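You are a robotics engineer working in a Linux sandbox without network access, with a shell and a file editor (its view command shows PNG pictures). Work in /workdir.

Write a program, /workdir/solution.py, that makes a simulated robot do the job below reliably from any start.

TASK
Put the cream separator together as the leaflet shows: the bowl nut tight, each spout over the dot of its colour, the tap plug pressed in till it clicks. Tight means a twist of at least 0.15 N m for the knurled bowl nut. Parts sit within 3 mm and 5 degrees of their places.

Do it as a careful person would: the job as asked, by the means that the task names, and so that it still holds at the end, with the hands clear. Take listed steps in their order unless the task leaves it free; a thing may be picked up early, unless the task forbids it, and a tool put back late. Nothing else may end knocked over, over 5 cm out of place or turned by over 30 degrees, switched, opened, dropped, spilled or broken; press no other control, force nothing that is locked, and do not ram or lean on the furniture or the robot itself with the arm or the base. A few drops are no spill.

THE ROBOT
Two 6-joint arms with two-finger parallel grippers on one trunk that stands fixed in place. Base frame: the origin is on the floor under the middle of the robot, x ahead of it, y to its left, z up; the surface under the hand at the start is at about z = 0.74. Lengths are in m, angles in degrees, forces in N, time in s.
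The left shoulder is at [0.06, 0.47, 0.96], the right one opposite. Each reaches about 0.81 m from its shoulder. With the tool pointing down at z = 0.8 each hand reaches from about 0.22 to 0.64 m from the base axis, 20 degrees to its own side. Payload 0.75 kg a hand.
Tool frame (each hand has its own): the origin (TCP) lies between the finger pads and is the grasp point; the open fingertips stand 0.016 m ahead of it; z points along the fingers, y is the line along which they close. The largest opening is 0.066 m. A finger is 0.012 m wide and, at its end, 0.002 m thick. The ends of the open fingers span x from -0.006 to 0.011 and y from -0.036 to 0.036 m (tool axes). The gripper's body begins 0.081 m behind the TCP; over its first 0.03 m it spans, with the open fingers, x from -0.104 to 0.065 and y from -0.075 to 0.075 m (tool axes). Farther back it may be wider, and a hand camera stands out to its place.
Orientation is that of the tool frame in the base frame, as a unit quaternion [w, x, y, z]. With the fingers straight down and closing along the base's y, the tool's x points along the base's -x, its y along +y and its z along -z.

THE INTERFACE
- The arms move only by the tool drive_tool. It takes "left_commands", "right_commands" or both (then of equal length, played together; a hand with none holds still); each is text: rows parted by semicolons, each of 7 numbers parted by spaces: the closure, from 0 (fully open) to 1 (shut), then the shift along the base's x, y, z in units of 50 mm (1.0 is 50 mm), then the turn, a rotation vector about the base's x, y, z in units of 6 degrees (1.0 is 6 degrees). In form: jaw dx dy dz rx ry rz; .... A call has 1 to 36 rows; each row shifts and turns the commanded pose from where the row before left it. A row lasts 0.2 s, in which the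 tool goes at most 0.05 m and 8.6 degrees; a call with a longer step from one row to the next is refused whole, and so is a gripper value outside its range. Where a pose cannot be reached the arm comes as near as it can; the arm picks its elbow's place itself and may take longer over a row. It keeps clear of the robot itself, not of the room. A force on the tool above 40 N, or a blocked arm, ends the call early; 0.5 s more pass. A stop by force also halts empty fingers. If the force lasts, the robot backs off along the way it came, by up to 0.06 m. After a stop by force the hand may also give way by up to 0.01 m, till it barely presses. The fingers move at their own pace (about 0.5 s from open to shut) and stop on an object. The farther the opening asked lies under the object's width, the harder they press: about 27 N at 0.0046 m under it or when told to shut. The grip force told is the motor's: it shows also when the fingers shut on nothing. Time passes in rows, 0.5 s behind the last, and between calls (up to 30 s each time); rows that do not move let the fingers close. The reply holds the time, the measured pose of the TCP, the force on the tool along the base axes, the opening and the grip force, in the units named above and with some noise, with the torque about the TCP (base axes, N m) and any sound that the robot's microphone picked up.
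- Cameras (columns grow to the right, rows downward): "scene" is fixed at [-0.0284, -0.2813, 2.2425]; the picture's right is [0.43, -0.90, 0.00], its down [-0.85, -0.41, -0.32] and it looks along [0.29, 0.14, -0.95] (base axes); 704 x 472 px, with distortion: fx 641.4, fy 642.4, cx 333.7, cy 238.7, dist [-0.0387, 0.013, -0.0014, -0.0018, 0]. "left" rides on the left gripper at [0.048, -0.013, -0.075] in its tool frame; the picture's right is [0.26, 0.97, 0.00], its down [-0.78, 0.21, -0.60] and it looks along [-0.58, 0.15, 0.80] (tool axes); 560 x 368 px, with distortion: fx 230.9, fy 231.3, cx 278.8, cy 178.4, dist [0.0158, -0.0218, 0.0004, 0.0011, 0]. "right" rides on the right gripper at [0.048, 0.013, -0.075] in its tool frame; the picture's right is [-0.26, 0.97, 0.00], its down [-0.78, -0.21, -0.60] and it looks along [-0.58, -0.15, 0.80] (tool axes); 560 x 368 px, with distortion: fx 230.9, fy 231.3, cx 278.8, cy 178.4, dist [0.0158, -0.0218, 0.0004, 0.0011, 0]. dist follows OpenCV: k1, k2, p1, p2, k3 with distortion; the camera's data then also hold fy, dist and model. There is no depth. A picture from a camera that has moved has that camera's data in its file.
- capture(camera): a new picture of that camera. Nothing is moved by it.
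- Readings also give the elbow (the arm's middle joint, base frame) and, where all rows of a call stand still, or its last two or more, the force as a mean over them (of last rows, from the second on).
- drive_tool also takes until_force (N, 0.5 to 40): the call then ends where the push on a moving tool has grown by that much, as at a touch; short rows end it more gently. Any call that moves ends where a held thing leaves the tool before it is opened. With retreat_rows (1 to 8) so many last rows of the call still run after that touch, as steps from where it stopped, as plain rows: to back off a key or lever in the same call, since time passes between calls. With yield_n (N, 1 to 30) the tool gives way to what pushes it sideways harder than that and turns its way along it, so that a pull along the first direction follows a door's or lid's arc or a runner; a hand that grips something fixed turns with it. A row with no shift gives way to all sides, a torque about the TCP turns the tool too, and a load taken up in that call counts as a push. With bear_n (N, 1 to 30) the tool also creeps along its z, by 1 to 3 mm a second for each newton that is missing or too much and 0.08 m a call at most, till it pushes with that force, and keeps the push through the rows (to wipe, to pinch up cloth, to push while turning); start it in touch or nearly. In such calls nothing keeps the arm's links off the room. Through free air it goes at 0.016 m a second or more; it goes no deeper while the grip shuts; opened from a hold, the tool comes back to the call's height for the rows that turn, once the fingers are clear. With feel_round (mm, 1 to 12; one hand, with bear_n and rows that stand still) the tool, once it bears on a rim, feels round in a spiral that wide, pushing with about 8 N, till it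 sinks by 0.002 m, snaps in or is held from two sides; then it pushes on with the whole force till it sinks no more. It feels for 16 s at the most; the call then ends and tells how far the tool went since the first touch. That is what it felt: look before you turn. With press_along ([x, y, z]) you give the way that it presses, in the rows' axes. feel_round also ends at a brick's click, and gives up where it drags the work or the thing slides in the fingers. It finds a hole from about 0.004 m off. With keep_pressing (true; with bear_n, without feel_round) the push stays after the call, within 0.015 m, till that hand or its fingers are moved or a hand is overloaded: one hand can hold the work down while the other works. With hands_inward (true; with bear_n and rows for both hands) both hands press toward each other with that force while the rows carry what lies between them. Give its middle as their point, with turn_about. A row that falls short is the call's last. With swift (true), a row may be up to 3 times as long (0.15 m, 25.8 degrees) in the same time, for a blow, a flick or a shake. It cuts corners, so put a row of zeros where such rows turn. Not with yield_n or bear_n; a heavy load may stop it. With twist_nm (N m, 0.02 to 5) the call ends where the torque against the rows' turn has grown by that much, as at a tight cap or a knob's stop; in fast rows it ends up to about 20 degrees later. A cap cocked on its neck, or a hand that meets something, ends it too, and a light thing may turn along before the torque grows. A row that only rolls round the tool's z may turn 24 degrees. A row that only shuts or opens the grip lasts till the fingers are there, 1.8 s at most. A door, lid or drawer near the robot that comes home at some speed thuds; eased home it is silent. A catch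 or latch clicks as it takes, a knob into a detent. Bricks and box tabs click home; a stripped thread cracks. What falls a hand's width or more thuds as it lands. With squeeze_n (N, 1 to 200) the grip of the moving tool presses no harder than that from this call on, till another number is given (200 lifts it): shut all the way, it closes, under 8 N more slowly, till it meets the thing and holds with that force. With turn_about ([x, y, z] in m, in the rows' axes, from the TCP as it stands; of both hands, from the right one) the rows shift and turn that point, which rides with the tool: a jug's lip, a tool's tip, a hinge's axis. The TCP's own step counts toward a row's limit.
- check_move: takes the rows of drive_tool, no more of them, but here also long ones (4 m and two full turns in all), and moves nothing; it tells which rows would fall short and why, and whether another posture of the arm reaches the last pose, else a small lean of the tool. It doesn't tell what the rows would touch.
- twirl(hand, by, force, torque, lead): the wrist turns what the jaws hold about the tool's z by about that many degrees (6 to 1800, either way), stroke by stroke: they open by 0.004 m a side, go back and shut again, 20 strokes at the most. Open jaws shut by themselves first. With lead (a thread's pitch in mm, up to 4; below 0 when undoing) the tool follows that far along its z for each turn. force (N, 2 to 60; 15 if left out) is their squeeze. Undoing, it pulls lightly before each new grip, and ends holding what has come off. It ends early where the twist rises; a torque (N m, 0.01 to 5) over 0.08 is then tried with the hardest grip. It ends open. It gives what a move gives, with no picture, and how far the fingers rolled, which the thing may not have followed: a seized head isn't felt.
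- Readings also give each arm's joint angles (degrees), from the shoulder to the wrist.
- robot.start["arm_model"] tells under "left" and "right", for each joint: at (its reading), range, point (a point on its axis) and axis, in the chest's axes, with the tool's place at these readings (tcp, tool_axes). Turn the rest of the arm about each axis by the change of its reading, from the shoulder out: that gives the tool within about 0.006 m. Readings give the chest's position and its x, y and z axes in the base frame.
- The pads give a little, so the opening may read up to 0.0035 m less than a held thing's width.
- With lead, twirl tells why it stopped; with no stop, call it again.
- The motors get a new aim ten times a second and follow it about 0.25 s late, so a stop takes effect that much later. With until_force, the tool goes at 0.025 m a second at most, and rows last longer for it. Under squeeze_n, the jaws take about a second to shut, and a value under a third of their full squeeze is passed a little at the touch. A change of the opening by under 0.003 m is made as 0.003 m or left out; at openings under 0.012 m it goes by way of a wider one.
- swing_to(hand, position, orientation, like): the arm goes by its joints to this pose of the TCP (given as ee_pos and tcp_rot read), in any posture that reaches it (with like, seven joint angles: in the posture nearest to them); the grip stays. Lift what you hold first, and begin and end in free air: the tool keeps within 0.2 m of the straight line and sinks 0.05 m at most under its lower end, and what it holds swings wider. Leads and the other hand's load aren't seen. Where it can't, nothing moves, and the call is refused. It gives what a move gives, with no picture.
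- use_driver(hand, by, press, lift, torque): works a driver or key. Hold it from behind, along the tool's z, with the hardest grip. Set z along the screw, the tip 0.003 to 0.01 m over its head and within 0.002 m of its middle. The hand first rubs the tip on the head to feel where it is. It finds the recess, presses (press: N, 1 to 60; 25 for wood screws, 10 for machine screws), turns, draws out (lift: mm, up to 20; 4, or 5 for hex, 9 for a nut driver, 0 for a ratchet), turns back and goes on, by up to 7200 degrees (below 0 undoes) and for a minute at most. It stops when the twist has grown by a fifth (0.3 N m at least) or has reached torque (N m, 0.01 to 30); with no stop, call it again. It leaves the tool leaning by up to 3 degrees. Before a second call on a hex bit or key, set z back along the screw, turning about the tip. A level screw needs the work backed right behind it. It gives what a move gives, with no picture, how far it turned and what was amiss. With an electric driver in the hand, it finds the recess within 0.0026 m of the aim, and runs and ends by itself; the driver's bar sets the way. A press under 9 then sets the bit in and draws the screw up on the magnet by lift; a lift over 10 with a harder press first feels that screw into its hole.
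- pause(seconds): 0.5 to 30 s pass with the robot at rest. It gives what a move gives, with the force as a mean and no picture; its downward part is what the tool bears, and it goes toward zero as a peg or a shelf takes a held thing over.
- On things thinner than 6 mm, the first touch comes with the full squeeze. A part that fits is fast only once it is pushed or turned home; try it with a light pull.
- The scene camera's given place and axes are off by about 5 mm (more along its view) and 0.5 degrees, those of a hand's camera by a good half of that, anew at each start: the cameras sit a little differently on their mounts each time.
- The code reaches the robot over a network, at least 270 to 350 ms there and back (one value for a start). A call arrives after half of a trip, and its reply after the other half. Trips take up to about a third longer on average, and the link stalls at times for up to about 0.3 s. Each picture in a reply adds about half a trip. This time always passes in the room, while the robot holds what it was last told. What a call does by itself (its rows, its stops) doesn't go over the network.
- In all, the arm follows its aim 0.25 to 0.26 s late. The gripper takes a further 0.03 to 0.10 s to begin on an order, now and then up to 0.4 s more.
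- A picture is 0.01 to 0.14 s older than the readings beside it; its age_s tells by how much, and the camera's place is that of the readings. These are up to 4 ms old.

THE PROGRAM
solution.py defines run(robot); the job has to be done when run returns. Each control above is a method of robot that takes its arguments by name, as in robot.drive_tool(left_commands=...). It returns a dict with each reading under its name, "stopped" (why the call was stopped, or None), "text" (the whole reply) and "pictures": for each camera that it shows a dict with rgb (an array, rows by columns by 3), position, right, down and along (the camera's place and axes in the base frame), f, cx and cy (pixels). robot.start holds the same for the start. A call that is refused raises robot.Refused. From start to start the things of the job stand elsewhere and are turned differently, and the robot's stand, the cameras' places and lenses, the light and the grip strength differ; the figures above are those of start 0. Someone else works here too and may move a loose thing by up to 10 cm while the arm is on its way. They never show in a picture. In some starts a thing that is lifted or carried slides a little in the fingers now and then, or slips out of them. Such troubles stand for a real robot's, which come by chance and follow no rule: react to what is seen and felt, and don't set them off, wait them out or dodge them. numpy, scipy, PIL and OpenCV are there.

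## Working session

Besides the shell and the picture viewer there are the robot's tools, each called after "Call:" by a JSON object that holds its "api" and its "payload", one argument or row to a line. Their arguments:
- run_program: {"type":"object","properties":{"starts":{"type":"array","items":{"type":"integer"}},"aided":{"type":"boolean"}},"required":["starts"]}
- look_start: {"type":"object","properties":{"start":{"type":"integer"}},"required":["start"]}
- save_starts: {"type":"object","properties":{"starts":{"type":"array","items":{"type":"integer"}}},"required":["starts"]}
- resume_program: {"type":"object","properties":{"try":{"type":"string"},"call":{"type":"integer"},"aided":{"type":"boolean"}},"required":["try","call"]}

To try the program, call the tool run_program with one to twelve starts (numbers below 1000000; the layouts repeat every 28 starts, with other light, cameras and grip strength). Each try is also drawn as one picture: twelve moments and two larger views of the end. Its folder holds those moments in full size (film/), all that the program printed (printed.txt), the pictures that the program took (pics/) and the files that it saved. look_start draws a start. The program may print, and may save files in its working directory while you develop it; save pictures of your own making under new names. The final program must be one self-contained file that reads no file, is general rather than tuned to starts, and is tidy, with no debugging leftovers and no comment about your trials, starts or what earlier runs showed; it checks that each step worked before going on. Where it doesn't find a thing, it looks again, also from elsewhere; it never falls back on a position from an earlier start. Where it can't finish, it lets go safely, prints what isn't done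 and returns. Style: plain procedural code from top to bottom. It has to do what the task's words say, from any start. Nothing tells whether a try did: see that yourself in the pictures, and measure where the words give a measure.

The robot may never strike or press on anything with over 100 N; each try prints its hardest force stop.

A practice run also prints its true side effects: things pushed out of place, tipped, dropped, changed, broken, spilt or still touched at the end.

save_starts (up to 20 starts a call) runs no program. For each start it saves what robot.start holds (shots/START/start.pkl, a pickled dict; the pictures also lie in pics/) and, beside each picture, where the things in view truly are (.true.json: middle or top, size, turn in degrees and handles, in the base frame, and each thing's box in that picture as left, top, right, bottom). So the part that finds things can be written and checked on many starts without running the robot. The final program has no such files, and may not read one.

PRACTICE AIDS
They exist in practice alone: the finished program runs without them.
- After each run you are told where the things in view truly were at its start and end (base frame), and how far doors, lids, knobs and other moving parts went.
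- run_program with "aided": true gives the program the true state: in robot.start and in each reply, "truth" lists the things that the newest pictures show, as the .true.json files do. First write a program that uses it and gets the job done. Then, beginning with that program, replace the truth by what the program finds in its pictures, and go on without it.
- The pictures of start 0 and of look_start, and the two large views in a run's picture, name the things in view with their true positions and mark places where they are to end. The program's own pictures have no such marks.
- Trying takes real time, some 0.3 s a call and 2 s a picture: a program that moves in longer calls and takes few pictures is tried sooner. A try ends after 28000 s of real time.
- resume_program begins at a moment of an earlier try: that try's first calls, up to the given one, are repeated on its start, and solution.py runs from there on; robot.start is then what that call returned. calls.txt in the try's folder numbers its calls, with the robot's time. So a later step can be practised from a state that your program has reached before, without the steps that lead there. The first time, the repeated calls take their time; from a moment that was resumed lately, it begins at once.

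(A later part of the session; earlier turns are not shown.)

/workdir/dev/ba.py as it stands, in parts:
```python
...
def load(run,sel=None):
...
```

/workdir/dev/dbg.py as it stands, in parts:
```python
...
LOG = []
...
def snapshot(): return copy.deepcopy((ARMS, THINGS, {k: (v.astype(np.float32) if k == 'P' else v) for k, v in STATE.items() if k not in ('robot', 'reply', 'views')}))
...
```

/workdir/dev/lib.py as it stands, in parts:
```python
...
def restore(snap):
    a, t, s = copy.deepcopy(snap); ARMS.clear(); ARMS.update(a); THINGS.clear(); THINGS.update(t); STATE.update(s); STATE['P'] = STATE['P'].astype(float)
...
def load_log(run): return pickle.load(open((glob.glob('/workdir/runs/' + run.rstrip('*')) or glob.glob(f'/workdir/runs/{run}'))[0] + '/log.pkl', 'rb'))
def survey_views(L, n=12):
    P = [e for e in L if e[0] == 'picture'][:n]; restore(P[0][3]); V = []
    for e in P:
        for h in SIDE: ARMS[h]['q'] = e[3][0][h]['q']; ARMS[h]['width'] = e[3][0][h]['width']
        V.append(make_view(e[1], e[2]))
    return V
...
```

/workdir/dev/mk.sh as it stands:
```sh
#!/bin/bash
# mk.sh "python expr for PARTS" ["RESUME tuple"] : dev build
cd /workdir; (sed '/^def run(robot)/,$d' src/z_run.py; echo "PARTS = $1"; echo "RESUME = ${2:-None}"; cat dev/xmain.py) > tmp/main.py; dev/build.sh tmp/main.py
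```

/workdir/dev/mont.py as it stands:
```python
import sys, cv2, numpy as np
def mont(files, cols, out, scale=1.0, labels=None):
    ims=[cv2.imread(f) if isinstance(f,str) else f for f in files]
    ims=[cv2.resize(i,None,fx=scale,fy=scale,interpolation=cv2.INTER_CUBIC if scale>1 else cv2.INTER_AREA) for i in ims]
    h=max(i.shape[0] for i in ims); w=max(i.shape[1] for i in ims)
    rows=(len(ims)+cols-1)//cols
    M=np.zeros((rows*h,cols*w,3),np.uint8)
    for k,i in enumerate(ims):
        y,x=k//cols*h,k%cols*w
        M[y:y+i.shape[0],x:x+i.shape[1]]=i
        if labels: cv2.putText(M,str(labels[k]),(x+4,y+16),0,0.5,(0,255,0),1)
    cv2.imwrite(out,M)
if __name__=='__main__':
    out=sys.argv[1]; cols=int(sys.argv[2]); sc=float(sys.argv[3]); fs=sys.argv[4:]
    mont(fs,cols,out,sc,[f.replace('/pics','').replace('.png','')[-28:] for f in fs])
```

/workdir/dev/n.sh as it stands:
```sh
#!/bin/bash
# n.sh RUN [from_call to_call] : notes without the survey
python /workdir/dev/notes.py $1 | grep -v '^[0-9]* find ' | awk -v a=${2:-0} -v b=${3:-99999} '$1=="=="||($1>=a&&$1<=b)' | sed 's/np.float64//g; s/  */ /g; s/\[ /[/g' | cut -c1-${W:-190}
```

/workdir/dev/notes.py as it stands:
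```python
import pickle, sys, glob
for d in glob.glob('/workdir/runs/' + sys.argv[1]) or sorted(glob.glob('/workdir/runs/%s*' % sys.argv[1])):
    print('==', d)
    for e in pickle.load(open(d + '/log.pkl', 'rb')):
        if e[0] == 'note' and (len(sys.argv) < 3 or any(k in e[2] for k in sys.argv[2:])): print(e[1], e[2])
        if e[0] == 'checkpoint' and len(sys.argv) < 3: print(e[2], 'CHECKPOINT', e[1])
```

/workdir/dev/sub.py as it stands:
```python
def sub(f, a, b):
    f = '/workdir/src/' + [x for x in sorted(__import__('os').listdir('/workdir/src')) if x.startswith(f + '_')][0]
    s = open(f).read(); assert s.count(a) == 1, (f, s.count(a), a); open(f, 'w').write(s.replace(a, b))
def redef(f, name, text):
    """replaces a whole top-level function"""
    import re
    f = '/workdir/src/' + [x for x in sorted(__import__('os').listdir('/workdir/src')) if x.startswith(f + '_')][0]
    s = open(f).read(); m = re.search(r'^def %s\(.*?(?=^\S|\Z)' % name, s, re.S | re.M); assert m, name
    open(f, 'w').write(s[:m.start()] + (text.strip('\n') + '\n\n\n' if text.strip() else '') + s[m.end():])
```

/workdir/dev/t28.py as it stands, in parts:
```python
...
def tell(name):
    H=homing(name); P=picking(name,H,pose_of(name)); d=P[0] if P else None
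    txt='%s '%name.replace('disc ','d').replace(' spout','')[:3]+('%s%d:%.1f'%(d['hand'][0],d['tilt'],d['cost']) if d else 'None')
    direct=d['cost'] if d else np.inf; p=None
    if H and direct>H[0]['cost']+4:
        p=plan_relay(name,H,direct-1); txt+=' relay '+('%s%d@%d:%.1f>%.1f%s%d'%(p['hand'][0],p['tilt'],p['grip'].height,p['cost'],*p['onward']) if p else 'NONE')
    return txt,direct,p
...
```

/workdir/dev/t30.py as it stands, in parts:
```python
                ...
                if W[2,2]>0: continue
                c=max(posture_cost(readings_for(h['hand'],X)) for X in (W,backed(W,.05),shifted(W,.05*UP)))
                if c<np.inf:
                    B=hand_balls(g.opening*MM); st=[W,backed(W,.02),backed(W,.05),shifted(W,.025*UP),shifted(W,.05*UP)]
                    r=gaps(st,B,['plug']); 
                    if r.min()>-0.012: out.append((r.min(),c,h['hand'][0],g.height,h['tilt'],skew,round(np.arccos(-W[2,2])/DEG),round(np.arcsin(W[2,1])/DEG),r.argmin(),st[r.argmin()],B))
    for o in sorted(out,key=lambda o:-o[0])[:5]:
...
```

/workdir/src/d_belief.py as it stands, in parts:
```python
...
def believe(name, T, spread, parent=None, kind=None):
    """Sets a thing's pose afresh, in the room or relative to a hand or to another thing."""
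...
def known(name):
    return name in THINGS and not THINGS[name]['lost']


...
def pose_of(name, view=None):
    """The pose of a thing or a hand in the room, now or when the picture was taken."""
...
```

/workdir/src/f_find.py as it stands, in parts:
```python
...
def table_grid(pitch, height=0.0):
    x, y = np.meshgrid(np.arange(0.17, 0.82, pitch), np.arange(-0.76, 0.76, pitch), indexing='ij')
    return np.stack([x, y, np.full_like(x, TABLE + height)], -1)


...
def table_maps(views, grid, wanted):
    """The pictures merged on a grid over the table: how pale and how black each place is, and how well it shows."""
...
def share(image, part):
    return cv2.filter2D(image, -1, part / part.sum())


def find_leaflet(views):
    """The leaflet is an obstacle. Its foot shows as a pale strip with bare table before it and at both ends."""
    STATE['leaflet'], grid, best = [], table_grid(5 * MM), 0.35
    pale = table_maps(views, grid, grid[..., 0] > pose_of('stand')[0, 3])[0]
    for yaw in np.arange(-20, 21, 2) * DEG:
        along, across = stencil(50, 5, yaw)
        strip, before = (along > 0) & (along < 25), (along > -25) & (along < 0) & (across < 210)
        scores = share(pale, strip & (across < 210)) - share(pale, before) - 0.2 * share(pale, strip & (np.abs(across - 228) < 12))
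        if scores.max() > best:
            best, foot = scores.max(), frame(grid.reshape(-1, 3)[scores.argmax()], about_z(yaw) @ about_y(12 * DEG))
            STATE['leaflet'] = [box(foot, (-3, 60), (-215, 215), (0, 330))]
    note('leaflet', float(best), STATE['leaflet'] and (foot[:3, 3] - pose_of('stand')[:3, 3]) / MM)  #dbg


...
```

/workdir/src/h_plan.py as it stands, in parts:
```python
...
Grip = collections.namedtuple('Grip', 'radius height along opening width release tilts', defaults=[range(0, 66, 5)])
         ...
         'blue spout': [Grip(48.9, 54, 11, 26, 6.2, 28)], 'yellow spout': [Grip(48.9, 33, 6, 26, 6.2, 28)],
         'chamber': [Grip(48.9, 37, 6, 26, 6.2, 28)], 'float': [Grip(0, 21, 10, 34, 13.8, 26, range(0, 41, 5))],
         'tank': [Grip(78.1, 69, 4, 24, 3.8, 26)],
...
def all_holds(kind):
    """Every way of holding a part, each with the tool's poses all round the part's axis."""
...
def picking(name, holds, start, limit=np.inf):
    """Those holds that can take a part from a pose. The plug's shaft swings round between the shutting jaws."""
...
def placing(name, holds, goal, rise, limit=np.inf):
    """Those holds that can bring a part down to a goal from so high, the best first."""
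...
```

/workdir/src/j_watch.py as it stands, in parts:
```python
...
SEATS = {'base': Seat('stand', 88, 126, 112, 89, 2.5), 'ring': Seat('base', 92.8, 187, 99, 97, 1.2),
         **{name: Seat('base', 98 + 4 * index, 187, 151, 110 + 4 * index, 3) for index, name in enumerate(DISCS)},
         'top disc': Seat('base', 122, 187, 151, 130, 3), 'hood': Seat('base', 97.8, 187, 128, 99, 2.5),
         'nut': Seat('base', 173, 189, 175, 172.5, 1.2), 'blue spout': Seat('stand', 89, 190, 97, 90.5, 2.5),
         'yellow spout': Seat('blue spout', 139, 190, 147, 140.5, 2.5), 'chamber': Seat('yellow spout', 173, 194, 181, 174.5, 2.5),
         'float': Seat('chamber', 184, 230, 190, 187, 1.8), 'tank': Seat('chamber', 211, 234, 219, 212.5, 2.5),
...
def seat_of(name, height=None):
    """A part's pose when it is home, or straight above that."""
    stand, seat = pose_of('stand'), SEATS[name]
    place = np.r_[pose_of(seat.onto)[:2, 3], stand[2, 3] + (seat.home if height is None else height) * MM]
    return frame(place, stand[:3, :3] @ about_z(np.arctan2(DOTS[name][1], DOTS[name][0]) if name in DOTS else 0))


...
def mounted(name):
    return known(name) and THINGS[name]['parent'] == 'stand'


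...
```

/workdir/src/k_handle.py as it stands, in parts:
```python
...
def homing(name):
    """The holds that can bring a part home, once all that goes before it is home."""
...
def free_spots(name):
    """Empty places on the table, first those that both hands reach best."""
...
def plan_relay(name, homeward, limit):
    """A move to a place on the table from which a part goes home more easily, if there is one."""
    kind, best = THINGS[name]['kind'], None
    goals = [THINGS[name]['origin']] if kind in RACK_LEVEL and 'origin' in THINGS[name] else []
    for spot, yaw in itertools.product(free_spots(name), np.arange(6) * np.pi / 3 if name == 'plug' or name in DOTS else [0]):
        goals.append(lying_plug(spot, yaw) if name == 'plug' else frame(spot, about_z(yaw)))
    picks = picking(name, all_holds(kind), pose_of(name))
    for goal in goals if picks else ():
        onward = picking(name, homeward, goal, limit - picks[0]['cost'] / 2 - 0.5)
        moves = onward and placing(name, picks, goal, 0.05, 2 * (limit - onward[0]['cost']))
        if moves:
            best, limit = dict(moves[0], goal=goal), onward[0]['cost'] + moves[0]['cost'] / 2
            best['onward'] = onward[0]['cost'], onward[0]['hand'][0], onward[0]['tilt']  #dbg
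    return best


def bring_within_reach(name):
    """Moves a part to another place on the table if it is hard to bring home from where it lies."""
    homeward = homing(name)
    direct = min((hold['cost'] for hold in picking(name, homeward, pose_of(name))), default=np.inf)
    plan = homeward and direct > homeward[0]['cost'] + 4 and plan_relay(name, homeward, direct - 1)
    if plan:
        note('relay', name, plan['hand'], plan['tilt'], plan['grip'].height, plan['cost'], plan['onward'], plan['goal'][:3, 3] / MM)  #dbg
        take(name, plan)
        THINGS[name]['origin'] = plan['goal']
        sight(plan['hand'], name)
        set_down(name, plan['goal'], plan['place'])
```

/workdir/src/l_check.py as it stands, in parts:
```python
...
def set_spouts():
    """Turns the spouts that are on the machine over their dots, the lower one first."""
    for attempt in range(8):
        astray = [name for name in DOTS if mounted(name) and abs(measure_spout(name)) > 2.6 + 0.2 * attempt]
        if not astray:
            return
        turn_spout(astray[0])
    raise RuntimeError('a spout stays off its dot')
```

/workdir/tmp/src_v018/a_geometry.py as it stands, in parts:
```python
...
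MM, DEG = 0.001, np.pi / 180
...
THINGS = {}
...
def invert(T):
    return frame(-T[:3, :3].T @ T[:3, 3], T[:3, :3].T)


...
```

```bash
cd /workdir; python - <<'EOF'
exec(open('/workdir/dev/sub.py').read())
sub('f', "    pale = table_maps(views, grid, grid[..., 0] > pose_of('stand')[0, 3])[0]\n", "    pale, _, seen = table_maps(views, grid, grid[..., 0] > pose_of('stand')[0, 3])\n")
sub('f', "share(pale, strip & (across < 210)) - share(pale, before) - 0.2", "share(pale, strip & (across < 210)) * share(seen - pale, before) - 0.2")
sub('f', "table_grid(5 * MM), 0.35", "table_grid(5 * MM), 0.25")
EOF
cat > dev/t35.py <<'EOF'
exec(open('/workdir/dev/lib.py').read())
for n in sys.argv[1].split(','):
    run=glob.glob('/workdir/runs/01[89]_start'+n)[0].split('/')[-1]
    L=load_log(run); V=survey_views(L,12); restore(pickle.load(open('/workdir/tmp/snap_%s.pkl'%n,'rb'))); find_leaflet(V); print(n,LOG[-1][2][8:],end='; ')
    pickle.dump(snapshot(),open('/workdir/tmp/snap_%s.pkl'%n,'wb'))
EOF
export OMP_NUM_THREADS=1 OPENBLAS_NUM_THREADS=1; A=0,2,3,4,5,6,7,8,9,10,11,12; B=13,14,15,16,17,18,19,23,24,25,26,27
( (python dev/t35.py $A; echo; python dev/t28.py $A plug,float) > tmp/a.txt 2>&1 & (python dev/t35.py $B; echo; python dev/t28.py $B plug,float) > tmp/b.txt 2>&1; wait); cat tmp/a.txt tmp/b.txt | sed 's/  */ /g; s/ -\?0\.[0-9]* \?\]/]/g'
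```

```text
0 0.69 [231.4 330.2]; 2 0.59 [223.2 341.]; 3 0.73 [216.2 373.4]; 4 0.64 [238.6 338.3]; 5 0.41 [249.1 410.7]; 6 0.65 [228.6 303.2]; 7 0.74 [213.9 345.7]; 8 0.29 [249.6 399.3]; 9 0.64 [242.4 313.1]; 10 0.65 [242.1 252.4]; 11 0.49 [234. 209.]; 12 0.62 [230.5 270.5]; 
0 [ 40 -11] 13s plu None relay r-80@43:4.7>1.1r50, flo l35:3.6, plu r50:1.1
2 [46 -5] 2s plu r-60:2.2, flo l35:2.7, plu r50:1.1
3 [ 40 -10] 3s plu r-60:1.9, flo l35:2.6, plu r-50:2.6
4 [ 41 -10] 3s plu None relay NONE, flo l35:2.9, plu None relay NONE
5 [ 45 -16] 7s plu None relay NONE, flo None relay l25@21:1.0>0.7r20, plu None relay NONE
6 [41 -5] 14s plu None relay r-100@73:3.3>1.0r50, flo l30:1.7, plu r50:1.0
7 [36 -5] 9s plu None relay l-120@43:6.5>1.1l50, flo l25:1.2, plu l50:1.1
8 [ 46 -16] 21s plu None relay r80@43:3.4>1.0r50, flo None relay NONE, plu r50:1.0
9 [41 -5] 16s plu None relay r-100@73:2.7>1.0r50, flo l30:1.5, plu r50:1.0
10 [ 41 -11] 10s plu r60:4.4 relay r70@73:3.8>1.3r60, flo l40:3.6, plu r50:0.9
11 [40 -9] 12s plu None relay r-80@73:3.3>1.8r60, flo l35:2.5, plu r50:0.9
12 [ 40 -11] 11s plu None relay l-120@43:5.5>1.7l60, flo l35:3.0, plu l60:1.7
13 0.61 [235.6 306.]; 14 0.59 [241.6 307.1]; 15 0.73 [238.8 328.2]; 16 0.59 [214.8 317.5]; 17 0.45 [223.7 304.1]; 18 0.52 [245.4 274.3]; 19 0.65 [220.1 384.4]; 23 0.47 [184.2 373.6]; 24 0.69 [235.9 316.3]; 25 0.74 [228.6 328.2]; 26 0.55 [221.1 326.3]; 27 0.80 [191.5 398.3]; 
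13 [41 -6] 16s plu None relay NONE, flo l30:1.6, plu None relay r-120@16:8.7>0.9r50
14 [41 0] 11s plu None relay r90@73:2.1>1.2r50, flo l25:1.0, plu r50:1.2
15 [ 35 -10] 8s plu None relay NONE, flo l30:2.0, plu r30:3.3
16 [46 -5] 8s plu r-60:5.7 relay r-80@73:5.0>1.0r50, flo l35:2.4, plu r50:1.0
17 [ 45 -15] 42s plu None relay r130@43:9.5>5.5l70, flo None relay l35@21:1.4>3.4r30, plu l70:5.5 relay r120@43:6.7>0.9r50
18 [40 10] 3s plu l60:2.0, flo l15:0.7, plu l60:4.2
19 [41 -5] 14s plu r50:6.4 relay r90@73:1.6>1.3r60, flo l30:1.6, plu r50:1.2
23 [ 51 -10] 14s plu l70:5.3 relay r-90@73:2.2>2.3r70, flo None relay l-40@21:6.1>1.1r20, plu r-60:2.5
24 [ 36 -15] 13s plu None relay r-90@43:7.0>0.9r50, flo l40:4.2, plu r60:1.3
25 [ 36 -11] 13s plu None relay r-120@73:2.6>1.6r60, flo l35:2.2, plu r70:2.2
26 [45 -5] 5s plu None relay NONE, flo l35:2.3, plu None relay NONE
27 [ 40 -15] 19s plu None relay r90@43:3.7>0.9r50, flo None relay l25@21:0.9>1.2r25, plu r50:0.9
```

```bash
cd /workdir; sed -i 's/shifted(W,.025\*UP),shifted(W,.05\*UP)\]/shifted(W,.005*UP)]/; s/backed(W,.05),shifted(W,.05\*UP)))/backed(W,.05)))/; s/-60,60\]/-55,55,-70,70]/; s/r.min()>-0.012/r.min()>-0.02/' dev/t30.py; (python dev/t30.py 4,5 > tmp/a.txt 2>&1 & python dev/t30.py 26,13 > tmp/b.txt 2>&1; wait); cat tmp/a.txt tmp/b.txt | sed 's/np.int64//g' | cut -c1-200; python - <<'EOF'
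exec(open('/workdir/dev/lib.py').read())
restore(pickle.load(open('/workdir/tmp/snap_8.pkl','rb')))
for name in list(SEATS)[:14]: believe(name,invert(pose_of('stand'))@seat_of(name),np.zeros(6),'stand')
print(pose_of('float')[:3,3],[(h['hand'],h['tilt'],round(h['cost'],1)) for h in picking('float',all_holds('float'),pose_of('float'))],[(h['hand'],h['tilt'],round(h['cost'],1)) for h in homing('float')][:3]); print([tuple((s[:2]*100).round()) for s in free_spots('float')][:8])
EOF
```

```text
== 4 tip [259.  63.   6.] head [223. 126.  12.]
  picks []
== 5 tip [107.  74.  13.] head [40. 46. 19.]
  picks []
  room -8.9 post 1.4 ('r', 16, -90, 70, 16, -15, (3)) ball [ 54. -13. -79.  16.]
  room -9.0 post 1.5 ('r', 43, -100, 70, 21, -15, (0)) ball [ 54.  13. -79.  16.]
  room -9.0 post 1.1 ('r', 16, -60, -20, 29, -15, (0)) ball [ 10. -60. -79.  21.]
  room -10.4 post 0.6 ('r', 16, -50, 0, 54, -45, (1)) ball [ 54. -13. -79.  16.]
  room -12.0 post 0.7 ('r', 43, -60, 0, 49, -45, (3)) ball [ 54. -13. -79.  16.]
== 26 tip [159. -26.  15.] head [149. -98.  12.]
  picks []
  room -4.6 post 1.4 ('r', 73, 80, 0, 32, 30, (0)) ball [  1. -21.  14.   2.]
  room -4.6 post 1.6 ('r', 73, 60, 0, 43, 30, (0)) ball [  1. -21.  14.   2.]
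  room -4.7 post 1.8 ('r', 73, 70, 0, 37, 30, (0)) ball [  1. -21.  14.   2.]
  room -6.0 post 0.7 ('r', 43, 90, 70, 30, 30, (3)) ball [ 13. -32. -27.  12.]
  room -6.2 post 1.4 ('r', 73, -70, 0, 37, -30, (0)) ball [ 7. 22. 15.  2.]
== 13 tip [220. -54.   6.] head [257.   9.  12.]
  picks []
  room -7.4 post 1.1 ('r', 16, -100, 55, 33, 30, (0)) ball [ 10. -60. -79.  21.]
  room -9.0 post 1.3 ('r', 16, -90, 70, 45, 45, (3)) ball [ 10. -60. -79.  21.]
  room -11.0 post 1.2 ('r', 43, -90, 70, 45, 45, (0)) ball [ 54. -13. -79.  16.]
  room -11.6 post 1.0 ('r', 16, 120, 40, 45, -30, (0)) ball [-10.  60. -79.  21.]
  room -12.0 post 0.9 ('r', 16, 110, -70, 39, 30, (0)) ball [-10. -60. -79.  21.]
[0.6236 0.3001 0.7401] [('left', 25, np.float64(0.3)), ('left', 30, np.float64(0.4)), ('left', 20, np.float64(0.4)), ('left', 35, np.float64(0.5)), ('left', 15, np.float64(0.6)), ('left', 40, np.float64(0.7)), ('left', 10, np.float64(0.8)), ('left', 5, np.float64(1.3)), ('left', -10, np.float64(2.2)), ('left', -5, np.float64(2.2)), ('left', -15, np.float64(2.3)), ('left', -20, np.float64(2.5)), ('left', 0, np.float64(2.6)), ('left', 0, np.float64(2.6)), ('left', -25, np.float64(2.8)), ('left', -30, np.float64(3.1)), ('left', -35, np.float64(3.5)), ('left', -40, np.float64(3.9))] [('right', 20, np.float64(0.4)), ('right', 25, np.float64(0.4)), ('right', 15, np.float64(0.5))]
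[(np.float64(57.0), np.float64(0.0)), (np.float64(55.0), np.float64(6.0)), (np.float64(63.0), np.float64(0.0)), (np.float64(61.0), np.float64(6.0)), (np.float64(55.0), np.float64(12.0)), (np.float64(67.0), np.float64(-4.0)), (np.float64(53.0), np.float64(18.0)), (np.float64(61.0), np.float64(12.0))]
```

```bash
cd /workdir; python - <<'EOF'
exec(open('/workdir/dev/sub.py').read())
redef('k','homing','''
def foreseen(name, plan, *arguments):
    """Makes a plan for a part as things will stand when all that goes before it is home."""
    earlier = list(SEATS)[:list(SEATS).index(name)]
    waiting = {other: THINGS[other]['T'] for other in earlier if known(other) and not mounted(other)}
    for other in waiting:
        THINGS[other]['T'] = seat_of(other)
    holds = plan(name, *arguments)
    for other, T in waiting.items():
        THINGS[other]['T'] = T
    return holds


def homing(name):
    """The holds that can bring a part home."""
    seat = SEATS[name]
    return placing(name, all_holds(THINGS[name]['kind']), seat_of(name, seat.release), (seat.clear - seat.release) * MM)
''')
sub('k', "onward = picking(name, homeward, goal, limit", "onward = foreseen(name, picking, homeward, goal, limit")
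sub('k', """    homeward = homing(name)
    direct = min((hold['cost'] for hold in picking(name, homeward, pose_of(name))), default=np.inf)""", """    homeward = foreseen(name, homing)
    direct = min((hold['cost'] for hold in foreseen(name, picking, homeward, pose_of(name))), default=np.inf)""")
sub('h', "'float': [Grip(0, 21, 10, 34, 13.8, 26, range(0, 41, 5))]", "'float': [Grip(0, 21, 10, 34, 13.8, 26, range(0, 41, 5)), Grip(0, 21, 10, 34, 13.8, 26, (45, 50, 55))]")
sub('l', "> 2.6 + 0.2 * attempt]", "> 2.4 + 0.2 * attempt]")
EOF
sed -i 's/H=homing(name); P=picking(name,H,pose_of(name))/H=foreseen(name,homing); P=foreseen(name,picking,H,pose_of(name))/' dev/t28.py; python dev/t28.py 8,15 plug,float; dev/mk.sh "['blue spout','yellow spout','chamber','float','tank','plug']"
```

```text
8 [ 46 -16] 21s plu None relay r100@73:2.9>1.0r50, flo None relay NONE, plu r50:1.0
15 [ 35 -10] 3s plu r30:3.3, flo l30:2.0, plu r30:3.3
```

Call:
{"api": "run_program", "payload": {
  "starts": [2,3,6,10,24,27],
  "aided": true
}}

```text
start 2: the program ran to its end; ended at 556 s after 278 calls; force stops 0; side effects: sep tap is still touched; picture: runs/021_start2/film.png
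truly, at the start (base frame, m): bowl base middle [0.6, 0.119, 0.783], turned -73.0 degrees; sealing ring middle [0.286, 0.348, 0.76], turned -83.0 degrees; cone disc middle [0.298, 0.259, 0.772], turned -83.0 degrees; cone disc middle [0.309, 0.17, 0.772], turned -83.0 degrees; cone disc middle [0.32, 0.08, 0.772], turned -83.0 degrees; cone disc middle [0.376, 0.359, 0.772], turned -83.0 degrees; cone disc middle [0.387, 0.27, 0.772], turned -83.0 degrees; cone disc middle [0.398, 0.181, 0.772], turned -83.0 degrees; brass top disc middle [0.41, 0.092, 0.777], turned -83.0 degrees; bowl hood middle [0.553, 0.427, 0.773], turned -7.0 degrees; skim milk spout middle [0.353, -0.213, 0.769], turned -18.0 degrees; cream spout middle [0.289, -0.394, 0.761], turned -91.0 degrees; float chamber middle [0.692, -0.189, 0.763], turned 146.0 degrees; milk float middle [0.407, 0.471, 0.753], turned -121.0 degrees; milk tank middle [0.557, -0.503, 0.78], turned 143.0 degrees; knurled bowl nut middle [0.582, 0.221, 0.746], turned 167.0 degrees
truly, at the end (base frame, m): bowl base middle [0.6, 0.119, 0.783], turned -73.0 degrees; sealing ring middle [0.286, 0.348, 0.76], turned -83.0 degrees; cone disc middle [0.298, 0.259, 0.772], turned -83.0 degrees; cone disc middle [0.309, 0.17, 0.772], turned -83.0 degrees; cone disc middle [0.32, 0.08, 0.772], turned -83.0 degrees; cone disc middle [0.376, 0.359, 0.772], turned -83.0 degrees; cone disc middle [0.387, 0.27, 0.772], turned -83.0 degrees; cone disc middle [0.398, 0.181, 0.772], turned -83.0 degrees; brass top disc middle [0.41, 0.092, 0.777], turned -83.0 degrees; bowl hood middle [0.553, 0.427, 0.773], turned -7.0 degrees; skim milk spout middle [0.442, -0.021, 0.858], turned 115.0 degrees; cream spout middle [0.433,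 -0.072, 0.9], turned -137.0 degrees; float chamber middle [0.455, -0.05, 0.936], turned -173.0 degrees; milk float middle [0.454, -0.05, 0.937], turned 85.0 degrees; milk tank middle [0.456, -0.048, 1.141], turned -100.0 degrees; knurled bowl nut middle [0.582, 0.221, 0.746], turned 167.0 degrees
fit_part plug it does not sit right
fit_part plug it does not click
fit_part plug there is no clear way
fit_part plug there is no clear way
fit_part plug there is no clear way
fit_part plug there is no clear way
(0.05))
    ~~~~~~^^^^^^^^^^^^^^^^^^
  File "solution.py", line 1290, in travel
    demand(lacking < 20 * MM, 'there is no clear way')
    ~~~~~~^^^^^^^^^^^^^^^^^^^^^^^^^^^^^^^^^^^^^^^^^^^^
  File "solution.py", line 176, in demand
    raise RuntimeError(trouble)
RuntimeError: there is no clear way

(0.05))
    ~~~~~~^^^^^^^^^^^^^^^^^^
  File "solution.py", line 1290, in travel
    demand(lacking < 20 * MM, 'there is no clear way')
    ~~~~~~^^^^^^^^^^^^^^^^^^^^^^^^^^^^^^^^^^^^^^^^^^^^
  File "solution.py", line 176, in demand
    raise RuntimeError(trouble)
RuntimeError: there is no clear way

start 3: the program ran to its end; ended at 477 s after 250 calls; force stops 0; side effects: none; picture: runs/021_start3/film.png
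truly, at the start (base frame, m): bowl base middle [0.504, 0.04, 0.783], turned 14.0 degrees; sealing ring middle [0.304, 0.325, 0.76], turned -92.0 degrees; cone disc middle [0.301, 0.235, 0.772], turned -92.0 degrees; cone disc middle [0.297, 0.146, 0.772], turned -92.0 degrees; cone disc middle [0.294, 0.056, 0.772], turned -92.0 degrees; cone disc middle [0.394, 0.322, 0.772], turned -92.0 degrees; cone disc middle [0.391, 0.232, 0.772], turned -92.0 degrees; cone disc middle [0.387, 0.142, 0.772], turned -92.0 degrees; brass top disc middle [0.384, 0.052, 0.777], turned -92.0 degrees; bowl hood middle [0.516, 0.172, 0.773], turned -8.0 degrees; skim milk spout middle [0.331, -0.268, 0.769], turned -15.0 degrees; cream spout middle [0.273, -0.475, 0.761], turned -113.0 degrees; float chamber middle [0.576, -0.302, 0.763], turned -47.0 degrees; milk float middle [0.519, 0.269, 0.753], turned 5.0 degrees; milk tank middle [0.513, -0.475, 0.78], turned 2.0 degrees; knurled bowl nut middle [0.469, 0.368, 0.746], turned 89.0 degrees
truly, at the end (base frame, m): bowl base middle [0.504, 0.04, 0.783], turned 14.0 degrees; sealing ring middle [0.304, 0.326, 0.76], turned -92.0 degrees; cone disc middle [0.301, 0.236, 0.772], turned -92.0 degrees; cone disc middle [0.297, 0.146, 0.772], turned -92.0 degrees; cone disc middle [0.293, 0.056, 0.776], turned -43.0 degrees; cone disc middle [0.394, 0.322, 0.772], turned -93.0 degrees; cone disc middle [0.39, 0.232, 0.772], turned -92.0 degrees; cone disc middle [0.387, 0.142, 0.772], turned -92.0 degrees; brass top disc middle [0.383, 0.053, 0.777], turned -70.0 degrees; bowl hood middle [0.516, 0.172, 0.773], turned -8.0 degrees; skim milk spout middle [0.376, -0.089, 0.858], turned 159.0 degrees; cream spout middle [0.384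, 0.012, 0.825], turned 129.0 degrees; float chamber middle [0.361, 0.034, 0.782], turned 29.0 degrees; milk float middle [0.519, 0.269, 0.753], turned 5.0 degrees; milk tank middle [0.513, -0.475, 0.78], turned 2.0 degrees; knurled bowl nut middle [0.469, 0.368, 0.746], turned 89.0 degrees
fit_part yellow spout a part is no longer where it was
set_spouts the pipe of the yellow spout does not show
set_spouts the pipe of the yellow spout does not show
set_spouts the pipe of the yellow spout does not show
set_spouts the pipe of the yellow spout does not show
set_spouts the pipe of the yellow spout does not show
set_spouts the pipe of the yellow spout does not show
s(measure_spout(name)) > 2.4 + 0.2 * attempt]
                                                             ~~~~~~~~~~~~~^^^^^^
  File "solution.py", line 1960, in measure_spout
    raise RuntimeError('the pipe of the %s does not show' % name)
RuntimeError: the pipe of the yellow spout does not show

start 6: the program ran to its end; ended at 1013 s after 485 calls; force stops 0; side effects: none; picture: runs/021_start6/film.png
truly, at the start (base frame, m): bowl base middle [0.5, 0.087, 0.783], turned 22.0 degrees; sealing ring middle [0.282, 0.358, 0.76], turned -90.0 degrees; cone disc middle [0.283, 0.268, 0.772], turned -90.0 degrees; cone disc middle [0.284, 0.178, 0.772], turned -90.0 degrees; cone disc middle [0.284, 0.088, 0.772], turned -90.0 degrees; cone disc middle [0.372, 0.359, 0.772], turned -90.0 degrees; cone disc middle [0.373, 0.269, 0.772], turned -90.0 degrees; cone disc middle [0.374, 0.179, 0.772], turned -90.0 degrees; brass top disc middle [0.374, 0.089, 0.777], turned -90.0 degrees; bowl hood middle [0.562, 0.235, 0.773], turned -83.0 degrees; skim milk spout middle [0.356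, -0.206, 0.769], turned 5.0 degrees; cream spout middle [0.279, -0.408, 0.761], turned -76.0 degrees; float chamber middle [0.625, -0.203, 0.763], turned 1.0 degrees; milk float middle [0.453, 0.506, 0.753], turned -143.0 degrees; milk tank middle [0.529, -0.426, 0.78], turned -69.0 degrees; knurled bowl nut middle [0.488, 0.221, 0.746], turned 2.0 degrees
truly, at the end (base frame, m): bowl base middle [0.577, 0.091, 0.783], turned 33.0 degrees; sealing ring middle [0.282, 0.359, 0.76], turned -90.0 degrees; cone disc middle [0.282, 0.269, 0.772], turned -90.0 degrees; cone disc middle [0.282, 0.179, 0.772], turned -90.0 degrees; cone disc middle [0.281, 0.089, 0.772], turned -90.0 degrees; cone disc middle [0.372, 0.359, 0.772], turned -90.0 degrees; cone disc middle [0.372, 0.269, 0.772], turned -90.0 degrees; cone disc middle [0.371, 0.179, 0.772], turned -105.0 degrees; brass top disc middle [0.373, 0.089, 0.78], turned -93.0 degrees; bowl hood middle [0.562, 0.235, 0.773], turned -83.0 degrees; skim milk spout middle [0.387, -0.024, 0.858], turned 124.0 degrees; cream spout middle [0.391, -0.073, 0.899], turned -128.0 degrees; float chamber middle [0.411, 0.167, 0.783], turned 178.0 degrees; milk float middle [0.342, 0.415, 0.754], turned -89.0 degrees; milk tank middle [0.495, 0.04, 0.795], turned -28.0 degrees; knurled bowl nut middle [0.488, 0.221, 0.746], turned 2.0 degrees
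set_spouts stopped in row 2 (left hand): the held thing left the tool; the commanded pose is now the measured one
set_spouts stopped in row 6 (left hand): the held thing left the tool; the commanded pose is now the measured one
fit_part plug it does not click
fit_part plug it does not click
fit_part plug it does not click
fit_part plug it does not click
fit_part plug it does not click
fit_part plug it does not click
ouble
  File "solution.py", line 2192, in persist
    return step(*names)
  File "solution.py", line 2145, in fit_part
    press_plug(plan['hand'])
    ~~~~~~~~~~^^^^^^^^^^^^^^
  File "solution.py", line 1815, in press_plug
    raise RuntimeError('it does not click')
RuntimeError: it does not click

start 10: the program ran to its end; ended at 479 s after 232 calls; force stops 0; side effects: none; picture: runs/021_start10/film.png
truly, at the start (base frame, m): bowl base middle [0.539, 0.072, 0.783], turned -109.0 degrees; sealing ring middle [0.278, 0.357, 0.76], turned -94.0 degrees; cone disc middle [0.272, 0.267, 0.772], turned -94.0 degrees; cone disc middle [0.267, 0.177, 0.772], turned -94.0 degrees; cone disc middle [0.261, 0.087, 0.772], turned -94.0 degrees; cone disc middle [0.368, 0.351, 0.772], turned -94.0 degrees; cone disc middle [0.362, 0.261, 0.772], turned -94.0 degrees; cone disc middle [0.357, 0.172, 0.772], turned -94.0 degrees; brass top disc middle [0.351, 0.082, 0.777], turned -94.0 degrees; bowl hood middle [0.482, 0.22, 0.773], turned -103.0 degrees; skim milk spout middle [0.339, -0.26, 0.769], turned 9.0 degrees; cream spout middle [0.314, -0.451, 0.761], turned -127.0 degrees; float chamber middle [0.566, -0.297, 0.763], turned -33.0 degrees; milk float middle [0.505, 0.343, 0.753], turned -166.0 degrees; milk tank middle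 [0.537, -0.529, 0.78], turned -21.0 degrees; knurled bowl nut middle [0.562, 0.169, 0.746], turned -26.0 degrees
truly, at the end (base frame, m): bowl base middle [0.539, 0.072, 0.783], turned -109.0 degrees; sealing ring middle [0.278, 0.357, 0.76], turned -94.0 degrees; cone disc middle [0.272, 0.267, 0.772], turned -94.0 degrees; cone disc middle [0.267, 0.177, 0.772], turned -94.0 degrees; cone disc middle [0.261, 0.087, 0.772], turned -94.0 degrees; cone disc middle [0.368, 0.351, 0.772], turned -94.0 degrees; cone disc middle [0.362, 0.261, 0.772], turned -94.0 degrees; cone disc middle [0.357, 0.172, 0.772], turned -94.0 degrees; brass top disc middle [0.351, 0.082, 0.777], turned -94.0 degrees; bowl hood middle [0.482, 0.22, 0.773], turned -103.0 degrees; skim milk spout middle [0.386, -0.074, 0.858], turned 127.0 degrees; cream spout middle [0.387, -0.126, 0.9], turned -127.0 degrees; float chamber middle [0.406, -0.1, 0.936], turned -27.0 degrees; milk tank middle [0.406, -0.099, 0.991], turned -26.0 degrees; knurled bowl nut middle [0.562, 0.169, 0.746], turned -26.0 degrees; tap plug middle [0.323, -0.133, 0.754], turned -111.0 degrees
fit_part blue spout a part is no longer where it was
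fit_part plug no hand can bring it home
fit_part plug no hand can bring it home
fit_part plug no hand can bring it home
fit_part plug no hand can bring it home
fit_part plug no hand can bring it home
fit_part plug no hand can bring it home
 line 2192, in persist
    return step(*names)
  File "solution.py", line 2138, in fit_part
    demand(plans, 'no hand can bring it home')
    ~~~~~~^^^^^^^^^^^^^^^^^^^^^^^^^^^^^^^^^^^^
  File "solution.py", line 176, in demand
    raise RuntimeError(trouble)
RuntimeError: no hand can bring it home

start 24: the program ran to its end; ended at 239 s after 101 calls; force stops 3, the hardest at 46 N; side effects: none; picture: runs/021_start24/film.png
truly, at the start (base frame, m): bowl base middle [0.507, -0.008, 0.783], turned -121.0 degrees; sealing ring middle [0.26, 0.273, 0.76], turned -91.0 degrees; cone disc middle [0.259, 0.183, 0.772], turned -91.0 degrees; cone disc middle [0.257, 0.093, 0.772], turned -91.0 degrees; cone disc middle [0.255, 0.003, 0.772], turned -91.0 degrees; cone disc middle [0.35, 0.271, 0.772], turned -91.0 degrees; cone disc middle [0.348, 0.181, 0.772], turned -91.0 degrees; cone disc middle [0.347, 0.091, 0.772], turned -91.0 degrees; brass top disc middle [0.345, 0.001, 0.777], turned -91.0 degrees; bowl hood middle [0.443, 0.099, 0.773], turned -92.0 degrees; skim milk spout middle [0.281, -0.318, 0.769], turned -15.0 degrees; cream spout middle [0.286, -0.534, 0.761], turned -107.0 degrees; float chamber middle [0.58, -0.284, 0.763], turned -65.0 degrees; milk float middle [0.531, 0.194, 0.753], turned -82.0 degrees; milk tank middle [0.499, -0.57, 0.78], turned -36.0 degrees; knurled bowl nut middle [0.457, 0.227, 0.746], turned -112.0 degrees
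truly, at the end (base frame, m): bowl base middle [0.507, -0.008, 0.783], turned -121.0 degrees; sealing ring middle [0.26, 0.273, 0.76], turned -91.0 degrees; cone disc middle [0.259, 0.183, 0.772], turned -91.0 degrees; cone disc middle [0.257, 0.093, 0.772], turned -91.0 degrees; cone disc middle [0.255, 0.003, 0.772], turned -91.0 degrees; cone disc middle [0.35, 0.271, 0.772], turned -91.0 degrees; cone disc middle [0.348, 0.181, 0.772], turned -91.0 degrees; cone disc middle [0.347, 0.091, 0.772], turned -91.0 degrees; brass top disc middle [0.345, 0.001, 0.777], turned -91.0 degrees; bowl hood middle [0.443, 0.099, 0.773], turned -92.0 degrees; skim milk spout middle [0.281, -0.318, 0.769], turned -15.0 degrees; cream spout middle [0.286, -0.534, 0.761], turned -107.0 degrees; float chamber middle [0.58, -0.284, 0.763], turned -65.0 degrees; milk float middle [0.531, 0.194, 0.753], turned -82.0 degrees; milk tank middle [0.499, -0.57, 0.78], turned -36.0 degrees; knurled bowl nut middle [0.457, 0.227, 0.746], turned -112.0 degrees
lay_out_plug a part is no longer where it was
lay_out_plug a part is no longer where it was
lay_out_plug stopped in row 2 (right hand): the force on the tool passed its limit at 46 N (the readings are from after the stop); the commanded pose is now the measured one
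lay_out_plug stopped in row 2 (right hand): the force on the tool passed its limit at 40 N (the readings are from after the stop); the commanded pose is now the measured one
lay_out_plug the grip missed it
lay_out_plug a part is no longer where it was
^^^^^^^^^^
  File "solution.py", line 1695, in look_at
    demand(not missing(), 'a part is no longer where it was')
    ~~~~~~^^^^^^^^^^^^^^^^^^^^^^^^^^^^^^^^^^^^^^^^^^^^^^^^^^^
  File "solution.py", line 176, in demand
    raise RuntimeError(trouble)
RuntimeError: a part is no longer where it was

start 27: the program ran to its end; ended at 433 s after 181 calls; force stops 0; side effects: none; picture: runs/021_start27/film.png
truly, at the start (base frame, m): bowl base middle [0.472, 0.028, 0.783], turned -88.0 degrees; sealing ring middle [0.227, 0.258, 0.76], turned -87.0 degrees; cone disc middle [0.233, 0.168, 0.772], turned -87.0 degrees; cone disc middle [0.238, 0.079, 0.772], turned -87.0 degrees; cone disc middle [0.244, -0.011, 0.772], turned -87.0 degrees; cone disc middle [0.317, 0.264, 0.772], turned -87.0 degrees; cone disc middle [0.323, 0.174, 0.772], turned -87.0 degrees; cone disc middle [0.328, 0.084, 0.772], turned -87.0 degrees; brass top disc middle [0.333, -0.006, 0.777], turned -87.0 degrees; bowl hood middle [0.446, 0.165, 0.773], turned 74.0 degrees; skim milk spout middle [0.362, -0.288, 0.769], turned -167.0 degrees; cream spout middle [0.262, -0.496, 0.761], turned 74.0 degrees; float chamber middle [0.548, -0.336, 0.763], turned -133.0 degrees; milk float middle [0.445, 0.358, 0.753], turned 75.0 degrees; milk tank middle [0.527, -0.538, 0.78], turned -108.0 degrees; knurled bowl nut middle [0.497, 0.259, 0.746], turned -17.0 degrees
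truly, at the end (base frame, m): bowl base middle [0.472, 0.028, 0.783], turned -88.0 degrees; sealing ring middle [0.227, 0.258, 0.76], turned -87.0 degrees; cone disc middle [0.233, 0.168, 0.772], turned -87.0 degrees; cone disc middle [0.238, 0.079, 0.772], turned -87.0 degrees; cone disc middle [0.244, -0.011, 0.772], turned -87.0 degrees; cone disc middle [0.317, 0.264, 0.772], turned -87.0 degrees; cone disc middle [0.323, 0.174, 0.772], turned -87.0 degrees; cone disc middle [0.328, 0.084, 0.772], turned -87.0 degrees; brass top disc middle [0.333, -0.006, 0.777], turned -87.0 degrees; bowl hood middle [0.446, 0.165, 0.773], turned 74.0 degrees; skim milk spout middle [0.386, -0.123, 0.858], turned 127.0 degrees; cream spout middle [0.388, -0.175, 0.9], turned -123.0 degrees; float chamber middle [0.405, -0.149, 0.936], turned -138.0 degrees; milk float middle [0.445, 0.358, 0.753], turned 75.0 degrees; milk tank middle [0.527, -0.538, 0.78], turned -108.0 degrees; knurled bowl nut middle [0.497, 0.259, 0.746], turned -17.0 degrees
lay_out_plug a part is no longer where it was
fit_part float no hand can bring it home
fit_part float no hand can bring it home
fit_part float no hand can bring it home
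fit_part float no hand can bring it home
fit_part float no hand can bring it home
fit_part float no hand can bring it home
 line 2192, in persist
    return step(*names)
  File "solution.py", line 2138, in fit_part
    demand(plans, 'no hand can bring it home')
    ~~~~~~^^^^^^^^^^^^^^^^^^^^^^^^^^^^^^^^^^^^
  File "solution.py", line 176, in demand
    raise RuntimeError(trouble)
RuntimeError: no hand can bring it home
```

```bash
cd /workdir; W=170 dev/n.sh 021_start2 | grep -n -E 'CHECKPOINT|TROUBLE' | cut -c1-80 | head -20; W=170 dev/n.sh 021_start2 | sed -n '/plan plug/,$p' | head -62
```

```text
6:26 CHECKPOINT survey
8:26 CHECKPOINT 0 bring the plug within reach
24:49 CHECKPOINT 1 fit the blue spout
28:50 CHECKPOINT 2 set the spouts over their dots
46:76 CHECKPOINT 3 fit the yellow spout
60:88 CHECKPOINT 4 set the spouts over their dots
76:111 CHECKPOINT 5 fit the chamber
98:133 CHECKPOINT 6 set the spouts over their dots
113:155 CHECKPOINT 7 fit the float
129:177 CHECKPOINT 8 fit the tank
137:181 CHECKPOINT 9 set the spouts over their dots
158:212 TROUBLE fit_part ('plug',) it does not sit right 
189:255 TROUBLE fit_part ('plug',) it does not click 
190:262 TROUBLE fit_part ('plug',) there is no clear way 
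191:266 TROUBLE fit_part ('plug',) there is no clear way 
192:270 TROUBLE fit_part ('plug',) there is no clear way 
193:274 TROUBLE fit_part ('plug',) there is no clear way 
181 plan plug right 50 1.13
184 take look plug 0.56 [-1.4 2.3 -2.7 0.5 -0.7 1.4]
186 take look plug 0.62 [-0.4 2.7 2.4 -0.5 -0.7 1.6]
188 closed [0.2 0.3 0.7] after [-0.4 0.1 0.8] width 22.60 30.70
190 sight plug 0.87 moved [1.9 -0.3 -2.2 0.1 0.7 -0.1] [None, None, None, None, None, None] w 22.60
193 sight plug 0.83 moved [-0.7 -0.1 1.1 -0.1 -0.5 -0. ] [None, None, None, None, None, 0.94] w 22.60
193 post left 5 6
195 watch l plug 0.50 [None, None, None, None, None, 0.78] [4.1 88.5 0.5 0. ] [4.4 89.2 0.7 0. ]
198 sight plug 0.76 moved [0.1 -0. -0.1 -0. 0.1 -0.1] [None, None, None, None, None, 0.82] w 22.60
199 watch l plug 0.53 [None, None, None, None, None, 0.78] [0.6 18.8 0.3 0. ] [0.3 19. 0.3 0. ]
200 down to 10.00 [0.4 0.1 12.2] [0.1, 1.8, 8.1]
201 down to 6.00 [-0.2 -0.6 6.3] [2.2, 2.3, 5.3]
202 watch l plug 0.58 [None, None, None, None, None, 0.76] [0.7 6.3 0.2 0. ] [0.9 6.8 0.4 0. ]
203 press 4 [3.4 2. 0.7 0. ] [-1.1 -1. -0. ] [-0.9, -0.1, 0.5] None 
204 press 8 [4.2 1.7 0.8 0. ] [-1.3 -1.5 -0. ] [-1.9, -3.8, 0.2] None 
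205 press 12 [6.1 -0.7 1.9 0. ] [-1.3 -2.3 -0. ] [-6.5, -8.6, -3.3] None snap
208 post left 2 7
210 inspect l plug 0.66 [None, None, 0.83, None, None, None] [3.8 0.7 1.5 0. ]
210 post right 1 7
212 inspect r plug 0.68 [None, 0.84, 0.79, None, None, None] [4.2 1.6 0.6 0. ]
212 TROUBLE fit_part ('plug',) it does not sit right 
217 inspect l plug 0.74 [None, None, 0.8, None, None, None] [3.8 0.3 2.1 0. ]
218 inspect r plug 0.59 [None, None, 0.81, None, None, None] [3.9 1.5 1. 0. ]
218 plan plug right 50 0.61
221 take look plug 0.69 [1.1 0.4 -1.9 -1.1 1.5 0.1]
223 take look plug 0.66 [-0.3 -0.2 0.7 0.3 -0.9 1.7]
225 closed [-0.5 -0. 0.5] after [-0.9 -0.5 0.6] width 22.40 31.00
225 draw out [-26. -15. 0.]
229 sight plug 0.64 moved [-6.2 0.1 7.6 -0.3 -6.8 0.1] [None, None, None, None, None, None] w 22.40
231 sight plug 0.67 moved [-0.4 0.1 0.3 -0.1 -1.3 0.1] [None, None, None, None, None, None] w 22.40
231 post left 1 5
233 watch l plug None [None, None, 0.84, None, None, None] [0.9 87.3 1.2 0. ] [0.9 87.3 1.2 0. ]
236 sight plug 0.66 moved [0.1 0. -0.2 -0. -0.2 0. ] [None, None, None, None, None, None] w 22.40
237 watch l plug None [None, None, 0.82, None, None, None] [1.8 18.2 0.3 0. ] [1.8 18.2 0.3 0. ]
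238 down to 10.00 [1.5 -2.7 10.3] [2.8, 3.8, 5.0]
239 down to 6.00 [0.2 -0.9 6.8] [3.8, 3.3, 3.3]
240 watch l plug 0.63 [None, None, 0.83, None, None, None] [0.9 6.8 0.3 0. ] [2.9 6.6 0.3 0. ]
242 watch l plug None [None, None, 0.86, None, None, None] [1.1 19.4 0.1 0. ] [1. 19.4 0.2 0. ]
243 down to 10.00 [0.7 -0.2 11.1] [2.5, 2.5, 3.5]
244 down to 6.00 [0.5 -0.1 6.2] [-2.5, -1.9, -1.3]
245 watch l plug 0.64 [None, None, 0.84, None, None, None] [0.5 6.2 0.2 0. ] [0.8 6.6 0.6 0. ]
246 press 4 [4.4 2. 0.5 0. ] [-1.3 -3. -0. ] [-8.1, -9.3, -9.3] None 
247 press 8 [4.7 1.5 1. 0. ] [-1.2 -2.9 -0. ] [-10.8, -12.3, -9.2] None 
248 press 12 [2.8 -0.3 1.3 0. ] [-0.4 -0.8 -0. ] [-10.4, -13.4, -5.7] None 
249 press 16 [3.3 -0.5 1.5 0. ] [-0.3 -1.1 -0. ] [-5.6, -8.9, -0.9] None 
250 press 20 [3.7 -0.5 1.7 0. ] [-0.3 -1.2 -0. ] [-1.5, -5.8, 5.3] None 
251 press 24 [4.2 -0.6 2. 0. ] [-0.4 -1.3 -0. ] [-1.2, -3.4, 7.4] None 
252 press 28 [4.8 -0.5 2.6 0. ] [-0.4 -1.3 -0. ] [-3.8, -9.0, 6.4] None 
253 press 32 [4.7 -0.4 2.6 0. ] [-0.4 -1.1 -0. ] [1.6, -1.3, 14.0] None 
254 press 36 [5.2 -0.4 2.8 0. ] [-0.6 -1.3 -0. ] [-0.3, -4.7, 13.2] None 
255 press 40 [6.8 -0.5 3.2 0. ] [-1.5 -1.9 -0. ] [-1.2, -6.1, 16.1] None 
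255 TROUBLE fit_part ('plug',) it does not click 
262 TROUBLE fit_part ('plug',) there is no clear way 
266 TROUBLE fit_part ('plug',) there is no clear way 
270 TROUBLE fit_part ('plug',) there is no clear way 
274 TROUBLE fit_part ('plug',) there is no clear way 
276 CRASH Traceback (most recent call last):
278 CRASH Traceback (most recent call last):
```

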